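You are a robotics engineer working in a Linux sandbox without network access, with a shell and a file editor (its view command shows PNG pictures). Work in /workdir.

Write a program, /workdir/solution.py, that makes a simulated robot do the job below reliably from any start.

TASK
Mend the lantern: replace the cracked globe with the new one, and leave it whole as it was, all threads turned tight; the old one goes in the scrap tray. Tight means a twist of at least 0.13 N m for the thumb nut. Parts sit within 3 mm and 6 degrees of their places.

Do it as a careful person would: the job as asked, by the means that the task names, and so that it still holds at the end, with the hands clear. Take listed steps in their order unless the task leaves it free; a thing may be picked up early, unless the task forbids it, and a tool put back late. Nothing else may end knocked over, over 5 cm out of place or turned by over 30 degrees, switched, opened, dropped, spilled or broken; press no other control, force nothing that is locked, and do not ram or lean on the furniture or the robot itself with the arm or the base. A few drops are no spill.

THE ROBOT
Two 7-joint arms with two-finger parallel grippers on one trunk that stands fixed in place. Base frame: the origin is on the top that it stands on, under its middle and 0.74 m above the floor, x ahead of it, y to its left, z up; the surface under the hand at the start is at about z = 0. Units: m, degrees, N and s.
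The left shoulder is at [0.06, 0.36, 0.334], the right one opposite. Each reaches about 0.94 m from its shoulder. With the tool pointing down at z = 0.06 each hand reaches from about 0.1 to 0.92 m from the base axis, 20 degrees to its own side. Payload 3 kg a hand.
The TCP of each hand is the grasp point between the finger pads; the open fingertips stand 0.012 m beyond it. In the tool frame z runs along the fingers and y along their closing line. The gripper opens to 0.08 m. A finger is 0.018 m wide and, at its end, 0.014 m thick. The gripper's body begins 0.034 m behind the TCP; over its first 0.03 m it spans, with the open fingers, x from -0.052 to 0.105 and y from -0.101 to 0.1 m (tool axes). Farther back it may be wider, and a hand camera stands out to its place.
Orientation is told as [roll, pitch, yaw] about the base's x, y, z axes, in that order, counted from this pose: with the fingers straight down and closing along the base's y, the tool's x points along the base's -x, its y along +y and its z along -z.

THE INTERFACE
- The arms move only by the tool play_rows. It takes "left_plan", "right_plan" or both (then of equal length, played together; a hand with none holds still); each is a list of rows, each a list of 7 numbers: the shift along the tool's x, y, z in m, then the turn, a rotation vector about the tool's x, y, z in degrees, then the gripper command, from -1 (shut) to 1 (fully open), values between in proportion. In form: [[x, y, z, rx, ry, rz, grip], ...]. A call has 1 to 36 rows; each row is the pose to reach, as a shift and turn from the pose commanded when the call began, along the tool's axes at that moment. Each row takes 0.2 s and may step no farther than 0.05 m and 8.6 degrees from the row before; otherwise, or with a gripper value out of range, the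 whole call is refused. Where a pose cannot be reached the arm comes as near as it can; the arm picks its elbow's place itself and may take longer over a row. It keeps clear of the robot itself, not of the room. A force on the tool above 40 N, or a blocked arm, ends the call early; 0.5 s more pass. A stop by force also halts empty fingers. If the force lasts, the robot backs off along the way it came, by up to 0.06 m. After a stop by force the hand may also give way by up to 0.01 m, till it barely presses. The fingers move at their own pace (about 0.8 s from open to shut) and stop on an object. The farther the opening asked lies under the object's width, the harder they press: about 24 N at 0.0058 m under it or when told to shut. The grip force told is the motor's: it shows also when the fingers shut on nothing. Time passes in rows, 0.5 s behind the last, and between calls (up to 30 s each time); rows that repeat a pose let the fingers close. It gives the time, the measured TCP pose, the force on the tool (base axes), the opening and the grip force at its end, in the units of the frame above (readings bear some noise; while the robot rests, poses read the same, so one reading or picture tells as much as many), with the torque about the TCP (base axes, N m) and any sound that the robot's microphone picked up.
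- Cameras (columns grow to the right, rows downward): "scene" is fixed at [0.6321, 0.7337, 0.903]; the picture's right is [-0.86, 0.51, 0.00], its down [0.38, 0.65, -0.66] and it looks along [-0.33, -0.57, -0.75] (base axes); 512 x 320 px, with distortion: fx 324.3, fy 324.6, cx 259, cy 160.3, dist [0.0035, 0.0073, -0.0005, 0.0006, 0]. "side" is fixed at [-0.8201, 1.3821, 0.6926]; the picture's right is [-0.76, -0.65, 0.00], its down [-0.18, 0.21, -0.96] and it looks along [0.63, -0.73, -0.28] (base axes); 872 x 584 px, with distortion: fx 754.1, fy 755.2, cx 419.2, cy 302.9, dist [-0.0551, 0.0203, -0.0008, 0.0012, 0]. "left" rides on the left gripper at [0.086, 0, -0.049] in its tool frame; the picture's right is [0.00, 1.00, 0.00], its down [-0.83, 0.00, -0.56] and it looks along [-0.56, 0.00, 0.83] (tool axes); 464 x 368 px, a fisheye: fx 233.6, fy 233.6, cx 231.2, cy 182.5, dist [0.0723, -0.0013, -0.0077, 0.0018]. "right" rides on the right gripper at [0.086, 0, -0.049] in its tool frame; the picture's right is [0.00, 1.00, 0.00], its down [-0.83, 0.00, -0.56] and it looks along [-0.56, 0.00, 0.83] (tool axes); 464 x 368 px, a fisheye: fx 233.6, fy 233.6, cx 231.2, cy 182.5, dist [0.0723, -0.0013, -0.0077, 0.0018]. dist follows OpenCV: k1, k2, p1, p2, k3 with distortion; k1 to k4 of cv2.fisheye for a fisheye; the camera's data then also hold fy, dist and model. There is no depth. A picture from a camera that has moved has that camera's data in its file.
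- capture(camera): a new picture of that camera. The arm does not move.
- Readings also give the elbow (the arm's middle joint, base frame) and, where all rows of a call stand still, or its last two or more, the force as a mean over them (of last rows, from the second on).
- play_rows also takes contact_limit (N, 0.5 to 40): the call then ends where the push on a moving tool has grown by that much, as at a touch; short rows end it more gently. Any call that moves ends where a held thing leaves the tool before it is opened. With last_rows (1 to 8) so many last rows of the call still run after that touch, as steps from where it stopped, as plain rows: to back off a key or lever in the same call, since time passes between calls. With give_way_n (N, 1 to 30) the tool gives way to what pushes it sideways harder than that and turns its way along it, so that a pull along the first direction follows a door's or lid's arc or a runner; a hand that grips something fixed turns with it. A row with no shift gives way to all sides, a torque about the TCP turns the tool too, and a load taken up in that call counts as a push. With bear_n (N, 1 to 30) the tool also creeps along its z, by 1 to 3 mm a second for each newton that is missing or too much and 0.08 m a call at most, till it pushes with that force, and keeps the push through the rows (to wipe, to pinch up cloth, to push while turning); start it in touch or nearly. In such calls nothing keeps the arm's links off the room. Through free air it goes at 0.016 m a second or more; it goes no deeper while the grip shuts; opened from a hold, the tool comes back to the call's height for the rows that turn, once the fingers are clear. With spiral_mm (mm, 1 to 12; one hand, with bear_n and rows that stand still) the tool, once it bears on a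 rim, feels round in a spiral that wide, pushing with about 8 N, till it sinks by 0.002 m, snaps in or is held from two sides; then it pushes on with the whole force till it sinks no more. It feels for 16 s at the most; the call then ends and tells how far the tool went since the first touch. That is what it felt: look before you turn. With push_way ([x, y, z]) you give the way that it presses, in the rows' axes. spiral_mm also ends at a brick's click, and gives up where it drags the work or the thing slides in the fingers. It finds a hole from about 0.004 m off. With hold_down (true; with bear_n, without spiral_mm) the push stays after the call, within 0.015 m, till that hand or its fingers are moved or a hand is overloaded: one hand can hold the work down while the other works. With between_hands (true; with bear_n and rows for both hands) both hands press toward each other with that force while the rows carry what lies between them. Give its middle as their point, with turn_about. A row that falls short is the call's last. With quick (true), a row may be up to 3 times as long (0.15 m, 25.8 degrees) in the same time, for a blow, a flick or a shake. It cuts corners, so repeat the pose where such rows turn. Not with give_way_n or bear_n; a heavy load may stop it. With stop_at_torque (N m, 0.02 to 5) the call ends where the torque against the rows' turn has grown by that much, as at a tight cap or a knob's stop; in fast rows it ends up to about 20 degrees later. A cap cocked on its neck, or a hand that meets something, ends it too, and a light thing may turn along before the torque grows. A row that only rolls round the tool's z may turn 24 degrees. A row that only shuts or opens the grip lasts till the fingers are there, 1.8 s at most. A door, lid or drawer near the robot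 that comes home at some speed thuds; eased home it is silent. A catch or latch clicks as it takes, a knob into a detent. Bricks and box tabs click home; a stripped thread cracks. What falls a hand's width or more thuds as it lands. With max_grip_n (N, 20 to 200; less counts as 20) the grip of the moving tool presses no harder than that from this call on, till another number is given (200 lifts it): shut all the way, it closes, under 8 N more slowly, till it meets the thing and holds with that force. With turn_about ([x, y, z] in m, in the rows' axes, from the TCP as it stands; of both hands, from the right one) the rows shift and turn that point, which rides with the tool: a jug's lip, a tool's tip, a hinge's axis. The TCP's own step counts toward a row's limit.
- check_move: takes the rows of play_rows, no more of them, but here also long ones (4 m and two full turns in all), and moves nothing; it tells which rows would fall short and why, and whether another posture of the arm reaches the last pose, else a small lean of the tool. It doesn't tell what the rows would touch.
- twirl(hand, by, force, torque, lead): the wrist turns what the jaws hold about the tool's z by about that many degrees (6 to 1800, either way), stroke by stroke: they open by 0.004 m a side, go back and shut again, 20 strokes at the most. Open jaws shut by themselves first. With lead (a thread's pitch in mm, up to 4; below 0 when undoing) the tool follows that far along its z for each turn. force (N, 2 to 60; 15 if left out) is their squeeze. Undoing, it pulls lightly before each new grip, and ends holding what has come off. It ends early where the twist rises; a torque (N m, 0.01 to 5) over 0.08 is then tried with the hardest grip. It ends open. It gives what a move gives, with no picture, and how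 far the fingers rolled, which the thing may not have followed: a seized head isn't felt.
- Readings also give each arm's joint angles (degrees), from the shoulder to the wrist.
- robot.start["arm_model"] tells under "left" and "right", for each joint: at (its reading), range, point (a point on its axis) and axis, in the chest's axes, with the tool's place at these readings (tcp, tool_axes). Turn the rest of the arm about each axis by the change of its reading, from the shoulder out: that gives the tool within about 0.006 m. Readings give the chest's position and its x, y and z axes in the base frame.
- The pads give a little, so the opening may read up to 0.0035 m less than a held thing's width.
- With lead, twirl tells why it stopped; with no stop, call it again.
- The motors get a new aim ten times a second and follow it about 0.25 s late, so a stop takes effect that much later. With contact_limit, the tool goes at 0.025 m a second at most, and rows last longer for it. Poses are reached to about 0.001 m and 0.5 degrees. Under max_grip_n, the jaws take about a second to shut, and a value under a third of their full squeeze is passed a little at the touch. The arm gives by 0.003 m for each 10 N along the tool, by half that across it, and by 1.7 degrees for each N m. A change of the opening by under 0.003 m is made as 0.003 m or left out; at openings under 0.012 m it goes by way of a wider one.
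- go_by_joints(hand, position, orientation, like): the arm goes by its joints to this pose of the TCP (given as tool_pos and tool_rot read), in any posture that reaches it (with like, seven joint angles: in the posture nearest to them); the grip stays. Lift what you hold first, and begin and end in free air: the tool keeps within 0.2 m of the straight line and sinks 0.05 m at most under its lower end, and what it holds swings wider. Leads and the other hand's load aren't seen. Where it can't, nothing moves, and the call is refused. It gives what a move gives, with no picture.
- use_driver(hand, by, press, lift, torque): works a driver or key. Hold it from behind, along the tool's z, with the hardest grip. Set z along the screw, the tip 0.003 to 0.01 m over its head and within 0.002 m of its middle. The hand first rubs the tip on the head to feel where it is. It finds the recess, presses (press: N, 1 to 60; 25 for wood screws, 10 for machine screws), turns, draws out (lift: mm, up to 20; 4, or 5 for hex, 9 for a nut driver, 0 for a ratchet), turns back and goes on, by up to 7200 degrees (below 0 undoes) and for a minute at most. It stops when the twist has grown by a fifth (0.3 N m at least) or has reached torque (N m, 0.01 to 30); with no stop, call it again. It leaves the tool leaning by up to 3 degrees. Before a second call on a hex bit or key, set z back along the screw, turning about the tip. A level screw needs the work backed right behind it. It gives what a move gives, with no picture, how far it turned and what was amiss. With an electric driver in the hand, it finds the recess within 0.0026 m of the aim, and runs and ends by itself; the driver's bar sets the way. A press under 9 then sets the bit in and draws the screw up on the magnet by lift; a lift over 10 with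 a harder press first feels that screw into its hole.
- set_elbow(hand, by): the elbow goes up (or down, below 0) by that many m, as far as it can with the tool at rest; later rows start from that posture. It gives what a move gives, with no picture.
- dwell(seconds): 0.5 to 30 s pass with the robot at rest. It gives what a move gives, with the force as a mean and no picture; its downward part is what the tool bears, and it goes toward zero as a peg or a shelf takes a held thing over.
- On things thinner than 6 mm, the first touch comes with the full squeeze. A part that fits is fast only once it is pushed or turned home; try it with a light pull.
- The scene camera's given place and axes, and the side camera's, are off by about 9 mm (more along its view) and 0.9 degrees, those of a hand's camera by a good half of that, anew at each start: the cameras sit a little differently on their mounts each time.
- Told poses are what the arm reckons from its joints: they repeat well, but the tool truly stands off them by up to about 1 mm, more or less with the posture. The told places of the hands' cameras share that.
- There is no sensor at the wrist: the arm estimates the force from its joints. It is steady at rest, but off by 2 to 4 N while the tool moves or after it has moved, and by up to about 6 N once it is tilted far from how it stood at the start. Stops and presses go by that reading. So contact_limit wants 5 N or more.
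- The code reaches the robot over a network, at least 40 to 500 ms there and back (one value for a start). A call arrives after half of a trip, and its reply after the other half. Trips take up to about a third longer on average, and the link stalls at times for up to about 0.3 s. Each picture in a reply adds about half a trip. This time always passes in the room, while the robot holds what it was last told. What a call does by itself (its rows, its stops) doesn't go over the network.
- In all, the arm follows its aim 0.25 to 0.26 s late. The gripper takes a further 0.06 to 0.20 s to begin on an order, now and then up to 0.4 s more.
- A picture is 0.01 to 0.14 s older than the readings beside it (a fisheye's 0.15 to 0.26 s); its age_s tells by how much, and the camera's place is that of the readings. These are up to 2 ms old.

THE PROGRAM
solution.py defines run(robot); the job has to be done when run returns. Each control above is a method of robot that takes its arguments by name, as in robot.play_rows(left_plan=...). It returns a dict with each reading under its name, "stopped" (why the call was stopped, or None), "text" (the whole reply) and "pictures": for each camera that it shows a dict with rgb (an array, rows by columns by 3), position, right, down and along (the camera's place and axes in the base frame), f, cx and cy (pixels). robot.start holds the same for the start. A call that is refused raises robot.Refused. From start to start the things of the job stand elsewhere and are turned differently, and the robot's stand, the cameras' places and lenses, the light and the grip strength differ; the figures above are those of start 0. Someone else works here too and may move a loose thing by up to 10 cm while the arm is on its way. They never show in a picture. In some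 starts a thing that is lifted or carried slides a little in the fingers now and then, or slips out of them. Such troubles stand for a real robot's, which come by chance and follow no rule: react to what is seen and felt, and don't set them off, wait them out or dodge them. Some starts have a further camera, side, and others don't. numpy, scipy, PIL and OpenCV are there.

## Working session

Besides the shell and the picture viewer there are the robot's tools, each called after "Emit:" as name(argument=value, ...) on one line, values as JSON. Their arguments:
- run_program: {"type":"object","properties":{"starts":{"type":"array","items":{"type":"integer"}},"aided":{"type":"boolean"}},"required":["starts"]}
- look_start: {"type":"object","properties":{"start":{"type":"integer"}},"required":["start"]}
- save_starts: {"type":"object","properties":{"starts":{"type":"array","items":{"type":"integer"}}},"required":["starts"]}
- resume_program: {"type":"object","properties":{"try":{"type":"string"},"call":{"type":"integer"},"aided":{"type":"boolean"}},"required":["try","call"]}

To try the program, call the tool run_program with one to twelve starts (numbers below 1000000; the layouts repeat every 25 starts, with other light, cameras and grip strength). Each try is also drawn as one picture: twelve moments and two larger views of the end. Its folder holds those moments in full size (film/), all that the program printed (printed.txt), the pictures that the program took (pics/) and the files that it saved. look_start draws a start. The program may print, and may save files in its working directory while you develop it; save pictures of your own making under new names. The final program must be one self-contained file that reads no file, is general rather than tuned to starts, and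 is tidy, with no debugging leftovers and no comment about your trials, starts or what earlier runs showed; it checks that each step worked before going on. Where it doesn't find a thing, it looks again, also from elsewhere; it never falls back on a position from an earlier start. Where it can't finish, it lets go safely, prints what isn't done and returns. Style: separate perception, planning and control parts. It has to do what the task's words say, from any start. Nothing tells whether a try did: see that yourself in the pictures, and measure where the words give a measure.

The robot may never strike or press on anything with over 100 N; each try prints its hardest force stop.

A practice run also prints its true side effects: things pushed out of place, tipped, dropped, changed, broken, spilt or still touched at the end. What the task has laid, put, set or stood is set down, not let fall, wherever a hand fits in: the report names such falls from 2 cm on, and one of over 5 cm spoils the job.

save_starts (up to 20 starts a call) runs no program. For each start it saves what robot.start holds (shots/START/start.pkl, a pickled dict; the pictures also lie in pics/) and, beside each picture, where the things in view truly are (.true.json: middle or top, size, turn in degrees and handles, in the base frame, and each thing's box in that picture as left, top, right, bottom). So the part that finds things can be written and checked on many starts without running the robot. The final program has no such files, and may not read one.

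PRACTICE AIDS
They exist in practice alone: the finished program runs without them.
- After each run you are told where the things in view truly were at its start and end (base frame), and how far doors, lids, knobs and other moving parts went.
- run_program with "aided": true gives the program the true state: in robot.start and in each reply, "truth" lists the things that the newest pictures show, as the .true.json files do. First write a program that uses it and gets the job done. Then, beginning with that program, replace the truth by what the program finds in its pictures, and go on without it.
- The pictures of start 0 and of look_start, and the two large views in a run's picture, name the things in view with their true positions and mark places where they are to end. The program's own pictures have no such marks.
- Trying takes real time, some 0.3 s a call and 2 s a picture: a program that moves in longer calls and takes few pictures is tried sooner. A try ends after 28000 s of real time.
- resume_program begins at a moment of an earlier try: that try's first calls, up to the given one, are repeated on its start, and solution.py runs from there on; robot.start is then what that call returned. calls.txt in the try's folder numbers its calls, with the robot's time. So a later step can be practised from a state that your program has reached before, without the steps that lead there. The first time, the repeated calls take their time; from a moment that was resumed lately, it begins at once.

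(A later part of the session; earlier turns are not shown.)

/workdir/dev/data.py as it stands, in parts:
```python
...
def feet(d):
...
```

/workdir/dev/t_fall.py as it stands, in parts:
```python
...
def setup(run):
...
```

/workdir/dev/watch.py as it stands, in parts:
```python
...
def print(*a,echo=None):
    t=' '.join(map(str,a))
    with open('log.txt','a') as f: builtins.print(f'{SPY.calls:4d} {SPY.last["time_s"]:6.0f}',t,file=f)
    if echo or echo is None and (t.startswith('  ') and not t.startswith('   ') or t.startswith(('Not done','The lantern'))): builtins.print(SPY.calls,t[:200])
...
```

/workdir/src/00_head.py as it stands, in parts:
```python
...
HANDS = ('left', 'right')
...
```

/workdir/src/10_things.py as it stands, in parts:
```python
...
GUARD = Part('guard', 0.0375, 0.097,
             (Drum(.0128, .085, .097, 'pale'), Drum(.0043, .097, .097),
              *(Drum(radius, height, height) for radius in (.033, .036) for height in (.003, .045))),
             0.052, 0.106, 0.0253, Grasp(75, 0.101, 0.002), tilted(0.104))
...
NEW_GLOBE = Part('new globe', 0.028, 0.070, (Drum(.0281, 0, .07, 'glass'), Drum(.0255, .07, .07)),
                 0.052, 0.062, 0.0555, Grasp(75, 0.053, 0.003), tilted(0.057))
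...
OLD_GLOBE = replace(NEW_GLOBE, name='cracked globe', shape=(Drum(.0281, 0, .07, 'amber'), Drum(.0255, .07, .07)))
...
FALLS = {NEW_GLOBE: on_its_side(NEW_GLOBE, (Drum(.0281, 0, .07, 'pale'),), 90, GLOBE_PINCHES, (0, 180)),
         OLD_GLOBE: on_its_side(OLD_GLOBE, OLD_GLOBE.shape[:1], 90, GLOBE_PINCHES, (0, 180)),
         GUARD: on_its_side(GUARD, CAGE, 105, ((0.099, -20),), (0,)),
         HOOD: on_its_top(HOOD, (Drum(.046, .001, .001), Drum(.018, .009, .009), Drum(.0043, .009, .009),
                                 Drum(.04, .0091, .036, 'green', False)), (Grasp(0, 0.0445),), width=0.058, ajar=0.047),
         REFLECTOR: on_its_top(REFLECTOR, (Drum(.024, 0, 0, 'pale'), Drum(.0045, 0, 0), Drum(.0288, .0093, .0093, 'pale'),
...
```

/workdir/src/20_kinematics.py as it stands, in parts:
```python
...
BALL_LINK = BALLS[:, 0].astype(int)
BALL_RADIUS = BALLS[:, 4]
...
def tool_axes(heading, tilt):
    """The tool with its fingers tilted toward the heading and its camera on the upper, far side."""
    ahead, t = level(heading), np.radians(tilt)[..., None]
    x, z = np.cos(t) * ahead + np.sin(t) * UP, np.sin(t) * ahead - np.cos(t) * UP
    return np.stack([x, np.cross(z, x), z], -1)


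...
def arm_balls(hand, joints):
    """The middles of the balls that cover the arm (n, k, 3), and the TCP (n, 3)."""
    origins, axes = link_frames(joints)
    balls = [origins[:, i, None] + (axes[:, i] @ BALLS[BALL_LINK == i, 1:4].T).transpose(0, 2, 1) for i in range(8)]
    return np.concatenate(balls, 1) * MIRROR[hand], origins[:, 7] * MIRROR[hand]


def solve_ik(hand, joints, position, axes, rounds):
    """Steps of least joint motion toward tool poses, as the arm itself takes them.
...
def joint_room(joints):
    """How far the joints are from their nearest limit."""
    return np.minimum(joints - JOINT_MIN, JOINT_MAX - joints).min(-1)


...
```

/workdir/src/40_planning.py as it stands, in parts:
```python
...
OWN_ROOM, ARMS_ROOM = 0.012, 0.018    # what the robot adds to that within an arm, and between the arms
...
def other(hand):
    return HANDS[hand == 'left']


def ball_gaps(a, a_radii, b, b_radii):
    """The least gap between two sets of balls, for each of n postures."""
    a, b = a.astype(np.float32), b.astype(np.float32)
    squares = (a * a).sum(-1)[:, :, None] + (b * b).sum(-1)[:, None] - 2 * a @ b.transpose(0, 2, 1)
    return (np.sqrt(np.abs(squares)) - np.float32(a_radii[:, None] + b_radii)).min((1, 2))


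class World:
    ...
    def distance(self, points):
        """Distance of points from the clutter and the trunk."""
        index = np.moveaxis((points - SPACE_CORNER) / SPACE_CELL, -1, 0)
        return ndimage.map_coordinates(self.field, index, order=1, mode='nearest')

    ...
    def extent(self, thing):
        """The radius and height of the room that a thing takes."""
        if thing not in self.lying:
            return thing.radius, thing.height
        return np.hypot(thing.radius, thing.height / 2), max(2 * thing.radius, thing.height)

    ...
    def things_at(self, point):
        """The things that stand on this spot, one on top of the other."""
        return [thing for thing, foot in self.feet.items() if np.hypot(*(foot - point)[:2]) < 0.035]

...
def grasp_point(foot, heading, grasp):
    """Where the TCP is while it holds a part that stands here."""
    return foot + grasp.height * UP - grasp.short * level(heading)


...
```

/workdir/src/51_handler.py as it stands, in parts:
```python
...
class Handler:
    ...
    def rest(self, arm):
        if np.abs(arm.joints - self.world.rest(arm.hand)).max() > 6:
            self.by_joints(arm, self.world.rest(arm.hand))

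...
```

```bash
cd /workdir && cat src/30_camera.py src/31_view.py src/32_map.py src/33_sight.py
```

```text
# ---------------------------------------------------------------- perception: the hand cameras

CAMERA = np.array([0.086, 0., -0.049])    # in the tool's frame
CAMERA_TILT = 34.
CAMERA_AXES = Rotation.from_euler('zy', [90, -CAMERA_TILT], degrees=True).as_matrix()
MOUNT_SPREAD = np.array([0.004, 0.004, 0.008, 0.008, 0.008, 0.008])   # in m and radians
# Corners of an open finger, and two points on the edge of the gripper's body, in the tool's frame.
HAND_CORNERS = np.array([(8.9, 55, 9.2), (8.5, 49.8, 9.8), (7.7, 40.2, 10.2), (9, 55, -4.1), (9.9, 48.9, -5.7),
                         (-8.9, 48.1, -6), (-9, 40, -5.2), (9.8, 66.6, -22.7), (-9.1, 55.4, -20.6), (9.2, 67.1, -31.4),
                         (14.4, 0, -35), (14.4, 80, -35), (-9, 40, 10), (-9, 52, -35)]) / 1000
# Edges between these corners, each with its brighter side on the same hand.
HAND_EDGES = ((1, 4), (4, 5), (2, 1), (5, 6), (3, 0), (7, 3), (9, 7), (5, 8), (11, 10))
FINGER_PIECES = ((0, 2, 12, 6, 5, 3), (3, 5, 8, 7), (7, 8, 13, 9))


def project(lens, points):
    """The pixels of points that are given in a fisheye's axes."""
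    x, y, z = np.moveaxis(np.float32(points), -1, 0)
    off_axis = np.hypot(x, y) + 1e-9
    angle = np.minimum(np.arctan2(off_axis, z), 1.5)
    scale = angle * np.polyval(np.float32([*lens['dist'][::-1], 1]), angle * angle) / off_axis
    return np.float32(np.stack([lens['f'] * scale * x + lens['cx'], lens['fy'] * scale * y + lens['cy']], -1))


def sample(image, pixels):
    """The image's values at these pixels; zero outside it."""
    shape = pixels.shape[:-1] + image.shape[2:]
    if not pixels.size:
        return np.zeros(shape, np.float32)
    return cv2.remap(np.float32(image), pixels.reshape(-1, pixels.shape[-2], 2), None, cv2.INTER_LINEAR).reshape(shape)


def climb(score, start, spread, rounds=12, count=200):
    """The values near start with the best score, by drawing ever closer round the best of a batch."""
    random, best, cover = np.random.default_rng(0), np.array(start, float), np.diag(np.square(spread))
    for _ in range(rounds):
        batch = random.multivariate_normal(best, cover, count, method='cholesky')
        elite = batch[np.argsort(-score(batch))[:count // 8]]
        cover = 0.3 * cover + 0.7 * (elite - best).T @ (elite - best) / len(elite)
        best = elite.mean(0)
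    return best


def find_mount(pictures):
    """How a camera truly sits on its hand (a shift and a turn in its axes), from where it shows the open fingers."""
    ends = np.array([HAND_CORNERS[list(edge[::side])] * [1, side, 1] for edge in HAND_EDGES for side in (1, -1)])
    shares = np.linspace(0.2, 0.8, 7)[:, None, None]
    points, onward = ((ends[:, 0] + s * (ends[:, 1] - ends[:, 0]) - CAMERA).reshape(-1, 3) @ CAMERA_AXES
                      for s in (shares, shares + 0.02))
    brightness = np.log(np.float32(np.median([picture['rgb'][..., 2] for picture in pictures], 0)) + 25)

    def pixels(points, mounts):
        return project(pictures[0], (points - mounts[:, None, :3]) @ Rotation.from_rotvec(mounts[:, 3:]).as_matrix())

    def score(mounts):
        place = pixels(points, mounts)
        along = pixels(onward, mounts) - place
        across = along[..., ::-1] * [1, -1] / np.linalg.norm(along, axis=-1, keepdims=True)
        return (sample(slope, place) * across).sum((1, 2)) - 0.1 * blur * np.square(mounts / MOUNT_SPREAD).sum(1)

    mount = np.zeros(6)
    for blur, share in ((6, 1.2), (3, 0.4), (1.2, 0.15)):
        slope = np.dstack(np.gradient(cv2.GaussianBlur(brightness, (0, 0), blur))[::-1]) * blur * 2.5
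        mount = climb(score, mount, MOUNT_SPREAD * [share, share, share, 0.5, 0.5, 0.5], 16, 400)
    return mount


SPACING = {'fine': 0.018, 'coarse': 0.035}    # radians between the points of an outline


def ramp(value, low, high):
    return np.clip((value - low) / (high - low), 0, 1)


def edge_map(rgb):
    """For each pixel the cosine and sine of twice an edge's direction, scaled from 0 (no edge) to 1 (on an edge)."""
    down, right = np.gradient(cv2.GaussianBlur(np.sqrt(np.float32(rgb) + 8), (0, 0), 1.), axis=(0, 1))
    xx, yy, xy = (right * right).sum(2), (down * down).sum(2), (right * down).sum(2)
    scale = cv2.dilate(xx + yy, np.ones((3, 3))) + 4 * np.median(xx + yy) + 0.03
    return np.dstack([xx - yy, 2 * xy]) / scale[..., None]


class View:
    """A picture from a hand's camera, with the camera's true place."""

    def __init__(self, picture, mount, opening):
        told = np.column_stack([picture[name] for name in ('right', 'down', 'along')])
        self.picture = picture
        self.eye, self.axes = picture['position'] + told @ mount[:3], told @ Rotation.from_rotvec(mount[3:]).as_matrix()
        self.tool_axes = told @ CAMERA_AXES.T
        self.tcp = picture['position'] - self.tool_axes @ CAMERA
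        logs = np.log(cv2.GaussianBlur(np.float32(picture['rgb']), (0, 0), 1.2) + 6)
        self.hue, self.light = logs[..., ::2] - logs[..., 1:2], logs.mean(2)
        edges = edge_map(picture['rgb'])
        self.edges = {'fine': edges, 'coarse': 1.4 * cv2.GaussianBlur(edges, (0, 0), 1.8)}
        self.colours = {}
        rows, columns = np.indices(self.light.shape)
        self.clear = np.uint8(np.hypot(rows - picture['cy'], columns - picture['cx']) < 1.15 * picture['f'])
        for side in (-1, 1):
            corners = (HAND_CORNERS - [0, 0.04 - opening / 2, 0]) * [1, side, 1]
            for piece in FINGER_PIECES:
                self.hide(self.tcp + corners[list(piece)] @ self.tool_axes.T)
        for y in np.arange(-0.1, 0.1, 0.02):
            body = [(0.0144, y + step, z) for step in (0, 0.02) for z in (-0.035, -0.06)]
            self.hide(self.tcp + body @ self.tool_axes.T)

    def pixels(self, points):
        return project(self.picture, (points - self.eye) @ self.axes)

    def hide(self, points):
        """Leave out what lies behind the solid with these corners."""
        hull = cv2.convexHull(np.int32(np.round(self.pixels(points))))
        cv2.fillConvexPoly(self.clear, hull, 0)
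        cv2.polylines(self.clear, [hull], True, 0, 5)

    def without(self, things):
        """The same view less what these things hide. things lists them with their feet."""
        view = copy(self)
        view.clear = self.clear.copy()
        for thing, foot in things:
            if thing is not TRAY and (foot - self.eye) @ self.axes[:, 2] > 0:
                view.hide(np.concatenate([foot + height * UP + drum.radius * level(np.arange(0., 360., 15))
                                          for drum in thing.shape for height in (drum.bottom, drum.top)]))
        return view

    def sort_colours(self, table_hue):
        """Rate each pixel for each colour. Hues count from the table's, which takes out the camera's cast."""
        red, blue = np.moveaxis(self.hue - np.float32(table_hue), -1, 0)
        table = 1 - ramp(np.hypot((red + 0.7 * blue) / 0.11, (blue - red + 0.05) / 0.2), 0.8, 1.2)
        light = self.light - np.average(self.light, weights=table + 0.01)
        green, scarlet = ramp(-red, 0.35, 0.55), ramp(red + blue, 0.3, 0.6)
        pale = ramp(blue - red, 0.1, 0.25) * ramp(light, -0.7, -0.3) * (1 - green)
        self.colours = dict(table=table, green=green, red=scarlet, amber=ramp(-blue, 0.15, 0.35) * (1 - green),
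                            pale=pale, glass=pale, white=pale * ramp(light, 0.15, 0.35),
                            black=ramp(-light, 0.4, 0.8) * (1 - green) * (1 - scarlet),
                            edge=np.linalg.norm(self.edges['fine'], axis=2))

    def rate(self, outline, points, tangents, grain):
        """How well the picture bears out each point of the outline, for each of n placings; and which are in sight."""
        pixels = self.pixels(points)
        rating = np.zeros(pixels.shape[:2], np.float32)
        for colour in set(outline.colours):
            some = outline.colours == colour
            if colour:
                rating[:, some] = sample(self.colours[colour], pixels[:, some])
            else:
                middle = points[:, some].mean(0)
                x, y = (self.pixels(middle + 0.001 * tangents[some]) - self.pixels(middle)).T
                direction = np.column_stack([y * y - x * x, -2 * x * y]) / (x * x + y * y + 1e-9)[:, None]
                rating[:, some] = (sample(self.edges[grain], pixels[:, some]) * direction).sum(-1)
        return rating, sample(self.clear, pixels)


class Outline:
    """What a camera sees of a stack of things: points on their edges, and points on their faces with their colours."""

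    def __init__(self, stack, eye, spacing):
        """stack gives each thing's foot; spacing is the angle between points as seen from the eye."""
        drums = [(thing, drum, foot + drum.offset) for thing, foot in stack.items()
                 for drum in (GLOBE_RIM if thing is NEW_GLOBE and LANTERN in stack else thing.shape)]
        pieces = []
        for thing, drum, foot in drums:
            step = spacing * np.linalg.norm(foot + drum.top * UP - eye)
            headings = np.linspace(0, 360, int(6.3 * drum.radius / step) + 6, endpoint=False) + 7777 * drum.radius
            toward = (eye - foot)[:2]
            facing = np.degrees(np.arctan2(toward[1], toward[0]))
            half = np.degrees(np.arccos(drum.radius / max(drum.radius, np.hypot(*toward))))
            heights = np.arange(drum.bottom + step / 2, drum.top, 1.5 * step)[:, None, None] * UP
            sides, front = (foot + (heights + drum.radius * level(facing + half * np.array([-share, share]))).reshape(-1, 3)
                            for share in (1, 0.5))
            if drum.edged:
                pieces += [(thing, foot + drum.radius * level(headings) + height * UP, level(headings + 90), '')
                           for height in {drum.bottom, drum.top} if drum.radius > 0.003] + [(thing, sides, UP, '')]
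            if drum.colour:
                pieces.append((thing, front, UP, drum.colour))
            if drum.colour not in ('', 'glass'):
                pieces += [(thing, foot + 0.8 * drum.radius * level(headings[::2]) + height * UP, UP, drum.colour)
                           for height in {drum.bottom, drum.top}]
        owners, points, tangents, colours = (np.concatenate(column) for column in zip(*(
            (np.full(len(points), thing), points, np.broadcast_to(tangent, points.shape), np.full(len(points), colour, object))
            for thing, points, tangent, colour in pieces)))
        rays = eye - points
        seen = (colours != '') | (tangents[:, 2] > 0) | (np.abs((tangents * rays).sum(1)) < 0.8 * np.linalg.norm(rays, axis=1))
        for thing, drum, foot in drums:
            if drum.colour:
                first, last = np.sort(np.clip((foot[2] + [[drum.bottom], [drum.top]] - points[:, 2]) / rays[:, 2], 0, 1), 0)
                offset = (points - foot)[:, :2]
                nearest = np.clip(-(offset * rays[:, :2]).sum(1) / np.square(rays[:, :2]).sum(1), first, last)
                behind = (np.linalg.norm(offset + nearest[:, None] * rays[:, :2], axis=1) < drum.radius - 0.0006) & (last > 1e-4)
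                seen &= ~behind | ((drum.colour == 'glass') & (colours == ''))
        self.points, self.tangents, self.owners, self.colours = points[seen], tangents[seen], owners[seen], colours[seen]


def shifted(stack, shift):
    return {thing: foot + shift for thing, foot in stack.items()}


def match(views, stack, moves, grain, only=None):
    """How well the views show the stack, or only that thing of it, after each of some similar moves.

    A move is a shift. It may come with a turn about the origin (a rotation vector), which is made first.
    """
    turns = Rotation.from_rotvec(np.pad(moves, ((0, 0), (0, 6 - moves.shape[1])))[:, 3:])
    turns, usual = turns.inv().as_matrix(), turns.mean()
    sums = np.zeros((2, 3, len(moves)))
    for view in views:
        outline = Outline(stack, usual.inv().apply(view.eye - moves[:, :3].mean(0)), SPACING[grain])
        rating, seen = view.rate(outline, outline.points @ turns + moves[:, None, :3], usual.apply(outline.tangents), grain)
        counts = (outline.owners == only) | (only is None)
        for total, some in zip(sums, (counts & (outline.colours == ''), counts & (outline.colours != ''))):
            total += (rating * seen)[:, some].sum(1), seen[:, some].sum(1), np.full(len(moves), some.sum())
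    edges, colours = sums[:, 0] / np.maximum(sums[:, 1], 0.4 * sums[:, 2] + 1e-6)
    if sums[:, 2, 0].all():
        return edges * (0.6 + 0.6 * colours) + 0.1 * colours
    return 1.2 * edges if sums[0, 2, 0] else colours - 0.25


def grid(reach, step):
    """Level shifts that fill a square."""
    ticks = np.arange(-reach, reach + step / 2, step)
    return np.stack(np.meshgrid(ticks, ticks, [0.]), -1).reshape(-1, 3)


def best_guesses(score, guesses, tile):
    """The best guess of each group, the likeliest first.

    A guess begins with a shift. Those of a group lie in one square of that width and are otherwise alike.
    """
    groups = np.unique(np.column_stack([np.round(guesses[:, :3] / tile), guesses[:, 3:]]), axis=0, return_inverse=True)[1]
    found = []
    for some in (guesses[groups == index] for index in np.unique(groups)):
        scores = score(some)
        found.append((scores.max(), some[scores.argmax()]))
    return [guess for _, guess in sorted(found, key=lambda entry: -entry[0])]


# ---------------------------------------------------------------- perception: the table

MAP_CORNER = np.array([-0.3, -0.9])
MAP_CELL = 0.01
MAP_SHAPE = (121, 181)
TALL, LOW, BEYOND = 0.28, 0.12, 0.06    # the most that stands up: a paper sign, other clutter, things off the table


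def map_points():
    """The places of the table map's cells."""
    return np.dstack([np.moveaxis(np.indices(MAP_SHAPE), 0, -1) * MAP_CELL + MAP_CORNER, np.zeros(MAP_SHAPE)])


def map_lookup(values, points):
    index = np.moveaxis((points[..., :2] - MAP_CORNER) / MAP_CELL, -1, 0)
    return ndimage.map_coordinates(values, index, order=1, mode='nearest')


def map_distance(cells):
    """How far each cell is from the nearest of these."""
    return ndimage.distance_transform_edt(~cells) * MAP_CELL if cells.any() else np.ones(MAP_SHAPE)


def patches(cells, least):
    """The cells that lie in patches of at least so many."""
    labels = ndimage.label(cells)[0]
    return cells & (np.bincount(labels.ravel())[labels] >= least)


def usual_hue(views):
    """The commonest hue of the table top between the arms."""
    ground = grid(0.2, 0.01) + [0.3, 0, 0]
    hues = np.concatenate([sample(view.hue, view.pixels(ground))[sample(view.clear, view.pixels(ground)) > 0.99] for view in views])
    hue = np.median(hues, 0)
    for _ in range(5):
        hue = hues[np.linalg.norm(hues - hue, axis=1) < 0.1].mean(0)
    return hue


def colour_votes(views, colour, points):
    """How many of the views show this colour at each point, and how many show the point at all."""
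    votes = [sample(np.dstack([view.colours[colour] * view.clear, view.clear]), view.pixels(points)) for view in views]
    return np.moveaxis(np.sum(votes, 0), -1, 0)


def edge_density(views, things):
    """How full of edges the views are just above each cell, apart from these things (listed with their feet)."""
    views = [view.without(things) for view in views]
    votes = sum(colour_votes(views, 'edge', map_points() + height * UP) for height in (0.02, 0.035, 0.05))
    edges, seen = ndimage.gaussian_filter(votes, (0, 2.5, 2.5))
    return edges / (seen + 3)


def table_top(views):
    """The cells within the table's edges."""
    labels = ndimage.label(ndimage.binary_opening(colour_votes(views, 'table', map_points())[0] > 0.8, iterations=2))[0]
    bare = labels == 1 + np.bincount(labels.ravel(), minlength=2)[1:].argmax()
    rows, columns = np.nonzero(bare)
    return cv2.fillConvexPoly(np.zeros(MAP_SHAPE, np.uint8), cv2.convexHull(np.column_stack([columns, rows])), 1) > 0


def clutter_heights(views, top, feet):
    """How high things may stand in each cell, apart from the robot and those with known feet.

    Space is empty where a camera sees the bare table through it.
    """
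    ground = map_points()
    known = trunk_distance(ground) < 0.06
    for thing, foot in feet.items():
        known |= np.linalg.norm((ground - foot)[..., :2], axis=-1) < thing.radius + 0.04
    (bare, seen), white = colour_votes(views, 'table', ground), colour_votes(views, 'white', ground)[0]
    full = ndimage.binary_opening((bare < 0.7) & ~known, np.ones((3, 3)))
    paper = full & top & (trunk_distance(ground) > 0.15) & (ndimage.uniform_filter(white / (seen + 0.01), 5) > 0.4)
    near_paper = map_distance(patches(ndimage.binary_opening(paper, iterations=2), 200)) < 0.12
    heights = np.zeros(MAP_SHAPE)
    for height in np.arange(0, TALL, 0.02):
        full &= colour_votes(views, 'table', ground + height * UP)[0] < 0.7
        heights[full] = height + 0.02
        full |= ndimage.binary_dilation(full & near_paper & top, np.ones((3, 3)))
    heights = np.minimum(heights, np.where(near_paper, TALL, np.where(top, LOW, BEYOND)))
    return np.maximum(heights, np.minimum(ndimage.maximum_filter(heights, 3), 0.04))


# ---------------------------------------------------------------- perception: finding things

FOUND = {'fine': 0.35, 'coarse': 0.27}    # least match of a stack, from near and from afar
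SHOWN = {NUT: 0.22, HOOD: 0.35, GUARD: 0.3, REFLECTOR: 0.36, NEW_GLOBE: 0.2, OLD_GLOBE: 0.25}    # and of its uppermost part
RESTS = {NUT: 0.33, HOOD: 0.35, GUARD: 0.28, REFLECTOR: 0.38, NEW_GLOBE: 0.35, OLD_GLOBE: 0.33}    # and of one that has fallen
HOLD_SPREAD = np.array([0.002, 0.002, 0.008, 0.12])   # of a held part: ahead, aside, up, lean in radians


def apart(places, others):
    """Which of the places are not taken by the other things, which are listed with their feet."""
    free = np.ones(len(places), bool)
    for thing, foot in others:
        free &= (np.linalg.norm((places - foot)[:, :2], axis=1) > thing.radius + 0.01) | (thing is TRAY)
    return free


def covered(views, area):
    """Places in this area of the map where something may stand, since the views do not all show the bare table."""
    bare, seen = colour_votes(views, 'table', map_points())
    area = area & ndimage.binary_dilation(bare < 0.7 * seen, iterations=2)
    places = grid(0.9, 0.005) + [0.3, 0, 0]
    return places[map_lookup(np.float32(area), places) > 0.5]


class Sight:
    """Finds things in the pictures of the hands' cameras. A stack gives the feet of things that stand on one spot."""

    def __init__(self, pictures):
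        """pictures holds, for each hand, some pictures of the table that were taken with open fingers."""
        self.mounts = {hand: find_mount(some) for hand, some in pictures.items()}
        self.hues = {hand: usual_hue([View(picture, self.mounts[hand], OPEN) for picture in some])
                     for hand, some in pictures.items()}

    def view(self, hand, picture, opening=OPEN):
        view = View(picture, self.mounts[hand], opening)
        view.sort_colours(self.hues[hand])
        return view

    @staticmethod
    def find(views, stack, shifts, others=(), grain='fine'):
        """The shift, near one of those given, at which the views show the stack; or None.

        others lists things with their feet, where the stack cannot be.
        """
        shifts = shifts[apart(next(iter(stack.values())) + shifts, others)]
        best, least = None, FOUND[grain] - 0.05 * (GUARD in stack and HOOD not in stack and LANTERN in stack)
        for start in best_guesses(partial(match, views, stack, grain='coarse'), shifts, 0.04 if grain == 'fine' else 0.1)[:4]:
            shift = climb(lambda moves: match(views, stack, moves, grain) - 0.01 * np.square((moves - start)[:, 2] / 0.002),
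                          start, [0.002, 0.002, 0.001], 8, 80)
            score = match(views, stack, shift[None], grain)[0]
            if score > least:
                best, least = shift, score
        return best

    def search(self, views, stack, area, others):
        """The level shift that takes a stack from the origin to where it stands in this area of the map; or None."""
        shift = self.find(views, stack, covered(views, area), others, 'coarse')
        return None if shift is None else shift * LEVEL

    @staticmethod
    def find_fallen(views, part, places, lean, grain):
        """Ways in which the part may rest near these places, with about this lean.

        Each is given as its match and its pose: the place under the part's middle, the heading and lean of its axis.
        """
        def score(poses, grain=grain):
            middles = poses[:, :3] + part.middle(poses[:, 4])[:, None] * UP
            moves = np.column_stack([middles, Rotation.from_euler('ZY', poses[:, 3:], degrees=True).as_rotvec()])
            return match(views, {part: -part.height / 2 * UP}, moves, grain)

        if not len(places):
            return []
        headings = np.arange(0., 180 if lean == 90 else 360, 10 if lean > 45 else 45) if lean % 180 else [0.]
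        guesses = np.concatenate([np.pad(places, ((0, 0), (0, 2))) + [0, 0, 0, heading, lean] for heading in headings])
        spread, found = np.array([0.003, 0.003, 0.001, 5 if lean > 45 else 20, 2 if lean % 180 else 0.1]), []
        for start in best_guesses(partial(score, grain='coarse'), guesses, 0.08)[:8]:
            pose = climb(lambda poses: score(poses) - 0.003 * np.square((poses - start) / spread)[:, [2, 4]].sum(1),
                         start, spread, 8, 100)
            found.append((score(pose[None])[0] / (1.6 if lean == 90 and grain == 'fine' else 1), pose))
        return found

    @staticmethod
    def shows(view, stack, part):
        """Whether this part of the stack is there."""
        return match([view], stack, np.zeros((1, 3)), 'fine', part)[0] > SHOWN[part]

    def raised(self, view, stack):
        """Whether the stack has been lifted off the table."""
        shift = self.find([view], stack, np.concatenate([grid(0.004, 0.002) + height * UP for height in (0, 0.006, 0.012)]))
        return shift is not None and shift[2] > 0.005

    @staticmethod
    def hold(view, stack):
        """How a stack sits in the fingers: its shift from these feet, and its lean about the tool's y."""
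        aside = view.tool_axes[:, 1]
        basis = np.zeros((4, 6))
        basis[:3, :3], basis[3, 3:] = (np.cross(UP, aside), aside, UP), aside * (NUT not in stack)

        def score(values, grain='fine'):
            moves = values @ basis + np.pad(view.tcp, (0, 3))
            return match([view], shifted(stack, -view.tcp), moves, grain) - 0.01 * np.square(values / HOLD_SPREAD).sum(1)

        ticks = [-0.003, 0, 0.003], [0.], np.arange(-0.02, 0.005, 0.002), np.radians(np.arange(-18, 19, 6))
        values = np.stack(np.meshgrid(*ticks), -1).reshape(-1, 4)
        starts = np.zeros(4), values[score(values, 'coarse').argmax()]
        values = max((climb(score, start, [0.0012, 0.001, 0.0015, 0.04], 10, 120) for start in starts),
                     key=lambda values: score(values[None])[0])
        return (values @ basis)[:3], np.degrees(values[3]) * (NUT not in stack)
```

```bash
cd /workdir && cat dev/a_.py; echo ------; cat dev/t_fall.py; echo ------; cat dev/watch.py; echo ------; cat dev/fall.py; echo -----; cat dev/e62.py; echo ----; cat build.sh; cat dev/sum.sh; ls; ls runs 2>/dev/null | tail -5
```

```text
from t_fall import *
ims=[]
for run,ly in (('037_start0',{GUARD:0}),('038_start4',{GUARD:155,NEW_GLOBE:169,OLD_GLOBE:57}),('041_start6',{GUARD:98,NEW_GLOBE:43}),('040_start10',{})):
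    H,ds,T=setup(run); W=H.world
    for p,h in ly.items(): W.lying[p]=(h,FALLS[p].lean)
    for p in W.lying:
        if p is GUARD and p not in ly: continue
        out=[]
        for g in FALLS[p].rights+FALLS[p].shifts: out.append([max(len(Planner(W,np.random.default_rng(0),s).pick_ways(h,p,g)) for h in HANDS) for s in (1,.25)])
        print(run,p.name,len(FALLS[p].rights),out)
    im=draw(W,None).copy(); ims.append(im[80:560,130:760])
cv2.imwrite('/workdir/pics/m.png',np.vstack([np.hstack(ims[:2]),np.hstack(ims[2:])]))
------
# coarse search for loose parts in the survey views of resumed drop runs
from rebuild import *
exec(open('/workdir/src/51_handler.py').read())
def setup(run):
    W,_=world('033_'+run.split('_')[-1],9); run=glob.glob(f'/workdir/runs/{run}')[0]; ds=[load(f) for f in sorted(glob.glob(run+'/p*.pkl'))]
    T=ds[-1]['truth']; H=Handler.__new__(Handler); H.sight=Sight.__new__(Sight); H.missing=[]; F=feet(ds[-1]); ly={}
    for p,n in NAMES.items():
        if T.get(n,{}).get('tilt',0)>0:
            F[p]=np.array(T[n]['centre'])*LEVEL
            if T[n]['tilt']>20: ly[p]=(0,T[n]['tilt'])
            else: F[p][2]=T[n]['centre'][2]-p.height/2
    H.world=W.changed(F); H.world.lying=ly; return H,ds,T
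def scored(H,*a):
    out=[]; ff=Sight.find_fallen
    H.sight.find_fallen=lambda *b:(lambda r:(out.extend(r),r)[1])(ff(*b)); H.poses(*a); return sorted(out,key=lambda e:-e[0])
if __name__=='__main__':
  FOUND['coarse']=0.1
  for run in sys.argv[1:]:
    H,ds,T=setup(run); views=[view(d) for d in ds[:8]]; places=covered(views,H.world.open)
    for p in [p for p in FALLS if os.environ.get('P','') in p.name]:
        if LANTERN in H.world.stack(p) and not T[NAMES[p]]['tilt']: continue
        t=time.time(); r=scored(H,views,p,places,'coarse'); c=np.array(T[NAMES[p]]['centre']); ok=[np.hypot(*(e[1]-c[[0,1,2,0,0]])[:2])<.015 for e in r]
        g=next((e for e,o in zip(r,ok) if o),None); b=[e for e,o in zip(r,ok) if not o][:2]
        print(run[-7:],f'{p.name:13}',T[NAMES[p]]['tilt'],c[:2].round(2),'true',g and (round(g[0],2),round(g[1][4])),'rank',ok.index(True) if g else '-','false',[(round(e[0],2),*e[1][:2].round(2),round(e[1][4])) for e in b],f'{time.time()-t:.0f}s',len(places),np.hypot(*(places-c)[:,:2].T).min().round(3),flush=True)
------
# dev harness: the real program, with a log that compares its estimates with the truth (when aided)
import pickle,builtins,traceback
SPY=None
def print(*a,echo=None):
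    t=' '.join(map(str,a))
    with open('log.txt','a') as f: builtins.print(f'{SPY.calls:4d} {SPY.last["time_s"]:6.0f}',t,file=f)
    if echo or echo is None and (t.startswith('  ') and not t.startswith('   ') or t.startswith(('Not done','The lantern'))): builtins.print(SPY.calls,t[:200])
NAMES={'thumb nut':'thumb nut','hood':'lantern hood','guard':'wire guard','reflector':'lantern reflector','new globe':'new globe','cracked globe':'cracked globe','lantern':'lantern base','rod':'lantern base','tray':'scrap tray'}
class Spy:
    def __init__(s,robot):
        s.r=robot; s.Refused=robot.Refused; s.start=s.last=robot.start; s.truth={}; s.seen=set(); s.n=s.calls=0; s.job=None; s.file=''; s.note(robot.start)
    def note(s,rep):
        t=rep.get('truth')
        if t:
            t=t['things'] if isinstance(t,dict) else t; s.seen={x['name'] for x in t}
            for x in t: s.truth[x['name']]=x
            if 'lamp scrap' in s.truth: s.truth['scrap tray']=dict(centre=s.truth['lamp scrap']['top'])
    def __getattr__(s,name):
        def f(**kw):
            s.calls+=1; rep=getattr(s.r,name)(**kw); s.note(rep)
            if rep.get('stopped'): print('      [stop]',name,rep['stopped'][:110])
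            if rep.get('heard'): print('      [heard]',rep['heard'])
            if name=='capture':
                c=kw['camera']; s.n+=1; fs=[x.name for x in traceback.extract_stack()]; H=s.job.handler
                tag=next((t for t,k in(('survey','look_round'),('seek','look_down'),('held','right_load'),('lift','draw_off'),('left','leave'),('look','approach'),('stroke','wind_up'),('base','close_in')) if k in fs),'x')
                s.file=f'p{s.n:03d}_{c[0]}_{tag}'; pic=rep['pictures'][c]; cv2.imwrite(s.file+'.png',pic['rgb'][:,:,::-1])
                meta=dict(feet={k.name:v for k,v in H.world.feet.items()},part=H.load and H.load.part.name,load=H.load and {k.name:v+H.load.foot() for k,v in H.load.stack.items()})
                pickle.dump(dict(pic={k:v for k,v in pic.items() if k!='rgb'},truth=dict(s.truth),seen=s.seen,hand=c,meta=meta,read={k:v for k,v in s.last.items() if k not in('pictures','truth','text','arm_model')}),open(s.file+'.pkl','wb'))
                for p,g in H.world.feet.items():
                    f=true_foot(p); t=s.truth.get(NAMES[p.name],{})
                    if f is not None and NAMES[p.name] in s.seen and p is not ROD and (np.linalg.norm(f-g)>(.012 if p is TRAY else .007) or t.get('tilt',0)>2): print('      [truth]',s.file,p.name,'off',mm(f-g),'tilt',t.get('tilt'))
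            else: s.last=rep
            return rep
        return f
def mm(v): return (np.asarray(v)*1e3).round(1).tolist()
def true_foot(part):
    t=SPY.truth.get(NAMES[part.name])
    if t is None: return None
    c=np.array(t['centre'],float)
    if part is TRAY: return c*LEVEL
    if part in(LANTERN,ROD):
        a=np.radians(t['yaw']); return np.array([c[0]-.003*np.cos(a),c[1]-.003*np.sin(a),0])
    return c-part.height/2*UP
def wrap(cls,name,after,before=None):
    old=getattr(cls,name)
    def new(s,*a,**k):
        b=before and before(s,*a,**k); r=old(s,*a,**k); after(s,r,b,*a,**k); return r
    setattr(cls,name,new)
def yaws():
    T=SPY.truth
    return f"base {T['lantern base']['yaw']} nut {T['thumb nut']['yaw']} rel {(T['thumb nut']['yaw']-T['lantern base']['yaw'])%360} z {T['thumb nut']['centre'][2]}" if 'thumb nut' in T and 'lantern base' in T else ''
_find=Sight.find
def find(views,stack,shifts,others=(),grain='fine'):
    r=_find(views,stack,shifts,others,grain); p=min(stack,key=lambda p:stack[p][2]); f=true_foot(p); top=max(stack,key=lambda q:stack[q][2]+q.height*(q is not ROD))
    print('      find',SPY.file,p.name,len(stack),*(['NONE'] if r is None else ['shift',mm(r),'q',match(views,stack,r[None],grain)[0].round(2),'top',match(views,stack,r[None],grain,top)[0].round(2),'err',f is not None and mm((stack[p]+r-f)[:2])])); return r
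Sight.find=staticmethod(find)
_hold=Sight.hold
def hold(view,stack):
    r=_hold(view,stack); p=next(iter(stack)); f=true_foot(p)
    print('      hold',SPY.file,p.name,mm(r[0]),'lean',round(r[1],1),'true',f is not None and (mm(f-stack[p]),SPY.truth[NAMES[p.name]]['tilt'])); return r
Sight.hold=staticmethod(hold)
wrap(Handler,'approach',lambda *a:0,lambda s,part,plan:print('    ',plan.hand,'tilt',plan.grasp.tilt,'hd',plan.heading,'goal',plan.goal is not None and plan.goal.round(2),'merit',round(plan.merit,1)))
wrap(Handler,'sink',lambda s,r,b,goal,meeting:print('      sink gap',mm(r),'off',mm(s.load.foot()-goal),'force',s.load.arm.force))
wrap(Handler,'carry',lambda *a:0,lambda s,way:print('     carry high',way['high'],'turn',way['turn'],'goal',way['goal'].round(3)))
wrap(Handler,'recover',lambda s,r,b:print('     recovered; missing',[p.name for p in s.missing],'load',s.load and s.load.part.name))
wrap(Arm,'seek_hole',lambda s,r,b:print('      seek_hole',mm(s.point-b),SPY.last['text'][:0]),lambda s:s.point)
_fallen=Sight.find_fallen
def find_fallen(views,part,places,leans,grain):
    r=sorted(_fallen(views,part,places,leans,grain),key=lambda e:-e[0]); t=SPY.truth.get(NAMES[part.name],{})
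    print('      fallen',SPY.file,part.name,grain,len(views),*[f'{q:.2f} {p[:3].round(3).tolist()} {p[3:].round().tolist()}' for q,p in r[:1+(grain!='fine')]],'true',t.get('centre'),t.get('tilt')); return r
Sight.find_fallen=staticmethod(find_fallen)
wrap(Thread,'stroke',lambda s,r,b,turn,pressed=False:print('      stroke',round(turn),'undone',round(s.undone),'twist',round(r,2),'before:',yaws()))
wrap(Thread,'undo',lambda s,r,b:print('    undone',round(s.undone),yaws()))
wrap(Thread,'tighten',lambda s,r,b:print('    tight',round(s.undone),'from',b,'to',yaws(),echo=bool(SPY.truth)),lambda s:yaws())
wrap(Job,'look_over',lambda s,r,b:print('    spots',{p.name:f[:2].round(2).tolist() for p,f in s.spots.items()}))
def run(robot):
    global SPY
    SPY=Spy(robot); SPY.job=Job(SPY)
    try: SPY.job.run()
    except Exception: print('CRASH',traceback.format_exc()[-900:],echo=True)
------
# harness: take up a resumed state, with the places from the truth
def from_truth(robot):
    global SPY
    SPY=Spy(robot); J=SPY.job=Job(SPY); H=J.handler
    H.world.field[:]=trunk_distance(np.moveaxis(np.indices(SPACE_SHAPE),0,-1)*SPACE_CELL+SPACE_CORNER)
    views=H.look_round(0.); top=table_top(views); feet={}; lying={}
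    for p in (*WHOLE,TRAY,NEW_GLOBE):
        t=SPY.truth[NAMES[p.name]]; feet[p]=true_foot(p)
        if t.get('tilt',0)>8: feet[p]=feet[p]*LEVEL; lying[p]=(0,t['tilt'])
    H.world=World(clutter_heights(views,top,feet),top).changed(feet); H.world.lying=lying
    J.spots={}; J.thread.undone=OFF_THREAD; J.thread.tight=False
    print('   ',{p.name:(f.round(2).tolist(),lying.get(p,(0,0))[1]) for p,f in feet.items() if p.fit})
    return J,H
def tr(part): t=SPY.truth[NAMES[part.name]]; return t['centre'],t['tilt']
-----
def run(robot):
  J,H=from_truth(robot); W=H.world; H.first_edges=0
  try:
    H.missing=[p for p in (OLD_GLOBE,NEW_GLOBE,GUARD,HOOD,REFLECTOR,NUT) if p in W.lying or not J.on_lantern(p) and p in (NUT,GUARD)]
    for p in H.missing: W.feet[p]=W.feet[p]+[.008,-.006,0]
    W.lying={}
    steps=J.steps_left
    J.steps_left=lambda:[s for s in steps() if s[0].startswith(('look','stand','put down'))]
    global MOST_TROUBLES; MOST_TROUBLES=5
    J.run(); print('  END',{p.name:tr(p)[1] for p in FALLS})
  except Exception: print('CRASH',traceback.format_exc()[-600:],echo=True)
----
#!/bin/bash
# build.sh [dev files...] -> solution.py
cd /workdir; cat src/*.py "$@" > solution.py
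#!/bin/bash
# sum.sh logfile [from to] -> significant lines
awk -v a=${2:-0} -v b=${3:-99999} '$1>=a && $1<=b' $1 | grep -v "changed by as much\|stroke -\?[0-9]\|_stroke \|spots {" | { [ -z "$ALL" ] && grep -v " find p.* q \| carry high\|sink gap -\?[01]\.\| tilt .* hd " || cat; } | sed 's/np.float64//g; s/; the commanded pose.*//; s/  */ /g; s/play_rows stopped in //' | cut -c1-${W:-170}
build.sh
dev
old
pics
runs
shots
solution.py
src
start0
039_start5
040_start10
041_start6
042_start13
043_start0
```

```bash
cd /workdir/dev && cat rebuild.py | head -40; cat > a_.py <<'EOF'
from t_fall import *
def terms(W,hand,joints,skip):
    balls,tcp=arm_balls(hand,joints); idle=W.rest(other(hand)); moving,radii=balls[:,4:],BALL_RADIUS[4:]
    links,wrist,shoulder=(BALL_LINK>0)&(BALL_LINK<7),slice(23,None),slice(0,9)
    d=W.distance(moving)-radii
    R=dict(clutter=d.min(1),ball=d.argmin(1)+4,table=(balls[:,links,2]-BALL_RADIUS[links]).min(1),own=ball_gaps(balls[:,wrist],BALL_RADIUS[wrist],balls[:,shoulder],BALL_RADIUS[shoulder])-OWN_ROOM,arms=ball_gaps(moving,radii,arm_balls(other(hand),idle)[0],BALL_RADIUS)-ARMS_ROOM)
    for thing,foot in W.feet.items():
        if thing not in skip:
            radius,top=np.add(W.extent(thing),(0,foot[2])); across=np.maximum(np.linalg.norm(moving[...,:2]-foot[:2],axis=-1)-radius,0)
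            R[thing.name]=(np.hypot(across,np.maximum(moving[...,2]-top,0))-radii).min(1)
    return R
if __name__=='__main__':
  for run,ly in (('037_start0',{GUARD:0}),('038_start4',{GUARD:155,NEW_GLOBE:169,OLD_GLOBE:57}),('041_start6',{GUARD:98,NEW_GLOBE:43})):
    H,ds,T=setup(run); W=H.world
    for p,h in ly.items(): W.lying[p]=(h,FALLS[p].lean)
    for p in ly:
      g=FALLS[p].rights[0]; foot=W.feet[p]; print(run,p.name,foot.round(2),g)
      for hand in HANDS:
        h=np.full(300,W.lying[p][0]+g.spin,float); seeds=np.random.default_rng(0).uniform([-120,-60,-120,60,-140,20,-170],[120,80,120,165,140,150,80],(300,7))
        j,miss,free=solve_ik(hand,seeds,grasp_point(foot,h,g),tool_axes(h,np.full(300,float(g.tilt))),25); j=j[(miss<.002)&(joint_room(j)>2)]
        if not len(j): print('  ',hand,'no ik'); continue
        R=terms(W,hand,j,W.things_at(foot)); b=np.min([v for k,v in R.items() if k!='ball'],0).argmax()
        print('  ',hand,len(j),{k:round(float(v[b]),3) for k,v in R.items() if v[b]<.02 or k=='ball'})
EOF
python3 a_.py
```

```text
# rebuild the program's world from a run's pictures: world(run, picture number)
from data import *
exec(open('/workdir/src/50_control.py').read())
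BY={p.name:p for p in NAMES}
def world(run,n=None):
    run=glob.glob(f'/workdir/runs/{run}')[0]; fs=sorted(glob.glob(run+'/p*.pkl')); ds=[load(f) for f in fs[:9]]
    views=[view(d) for d in ds[:8]]; top=table_top(views); F={BY[k]:v for k,v in ds[8]['meta']['feet'].items()}
    H=clutter_heights(views,top,F); W=World(H,top); W.H=H; W.top=top
    d=load(fs[-1] if n is None else fs[n-1]); return W.changed({BY[k]:v for k,v in d['meta']['feet'].items()}),d
def draw(W,f='/workdir/pics/m.png',extra=()):
    im=cv2.applyColorMap(np.uint8(W.H/.28*255),cv2.COLORMAP_VIRIDIS); im[~W.top]//=2; im[trunk_distance(map_points())<=0]=200
    im=cv2.resize(im,None,fx=5,fy=5,interpolation=0); px=lambda p:tuple(int(x) for x in ((p[:2]-MAP_CORNER)/MAP_CELL*5+2)[::-1])
    for p,g in W.feet.items(): cv2.circle(im,px(g),int(p.radius*500),(255,255,255),1)
    for g in extra: cv2.circle(im,px(g),2,(0,0,255),-1)
    im=im[::-1,::-1]; f and cv2.imwrite(f,im); return im
037_start0 guard [ 0.53 -0.02  0.  ] Grasp(tilt=-20, height=np.float64(0.023616179173228058), short=np.float64(-0.04980531465757496), spin=0, put=Grasp(tilt=85, height=np.float64(0.09926146722824297), short=np.float64(0.0029885840942752368), spin=None, put=None, width=None, ajar=0.08), width=None, ajar=0.08)
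   left 139 {'clutter': -0.044, 'ball': 33.0}
   right 143 {'clutter': -0.044, 'ball': 41.0}
038_start4 guard [ 0.3  -0.06  0.  ] Grasp(tilt=-20, height=np.float64(0.023616179173228058), short=np.float64(-0.04980531465757496), spin=0, put=Grasp(tilt=85, height=np.float64(0.09926146722824297), short=np.float64(0.0029885840942752368), spin=None, put=None, width=None, ajar=0.08), width=None, ajar=0.08)
   left 127 {'ball': 12.0, 'lantern': -0.024, 'rod': -0.006, 'thumb nut': -0.003}
   right 106 {'ball': 43.0, 'lantern': -0.024, 'rod': -0.006, 'thumb nut': -0.003}
038_start4 new globe [0.33 0.4  0.  ] Grasp(tilt=-15, height=np.float64(0.030997777478867207), short=np.float64(-0.017776457135307556), spin=0, put=Grasp(tilt=75, height=np.float64(0.05277645713530756), short=np.float64(0.002897777478867205), spin=None, put=None, width=None, ajar=0.08), width=None, ajar=0.08)
   left 62 {'clutter': -0.003, 'ball': 33.0, 'own': 0.011}
   right 125 {'clutter': -0.003, 'ball': 41.0, 'arms': -0.004}
038_start4 cracked globe [ 0.14 -0.2   0.  ] Grasp(tilt=-15, height=np.float64(0.030997777478867207), short=np.float64(-0.017776457135307556), spin=0, put=Grasp(tilt=75, height=np.float64(0.05277645713530756), short=np.float64(0.002897777478867205), spin=None, put=None, width=None, ajar=0.08), width=None, ajar=0.08)
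   left 171 {'ball': 45.0, 'thumb nut': 0.007}
   right 2 {'ball': 45.0, 'thumb nut': 0.007}
041_start6 guard [ 0.49 -0.07  0.  ] Grasp(tilt=-20, height=np.float64(0.023616179173228058), short=np.float64(-0.04980531465757496), spin=0, put=Grasp(tilt=85, height=np.float64(0.09926146722824297), short=np.float64(0.0029885840942752368), spin=None, put=None, width=None, ajar=0.08), width=None, ajar=0.08)
   left 173 {'clutter': -0.032, 'ball': 33.0, 'thumb nut': 0.014, 'new globe': -0.02}
   right 92 {'clutter': -0.032, 'ball': 41.0, 'thumb nut': 0.014, 'new globe': -0.02}
041_start6 new globe [0.47 0.02 0.  ] Grasp(tilt=-15, height=np.float64(0.030997777478867207), short=np.float64(-0.017776457135307556), spin=0, put=Grasp(tilt=75, height=np.float64(0.05277645713530756), short=np.float64(0.002897777478867205), spin=None, put=None, width=None, ajar=0.08), width=None, ajar=0.08)
   left 173 {'clutter': -0.028, 'ball': 34.0, 'guard': -0.02, 'thumb nut': 0.017}
   right 111 {'clutter': -0.028, 'ball': 42.0, 'guard': -0.02, 'thumb nut': 0.017}
```

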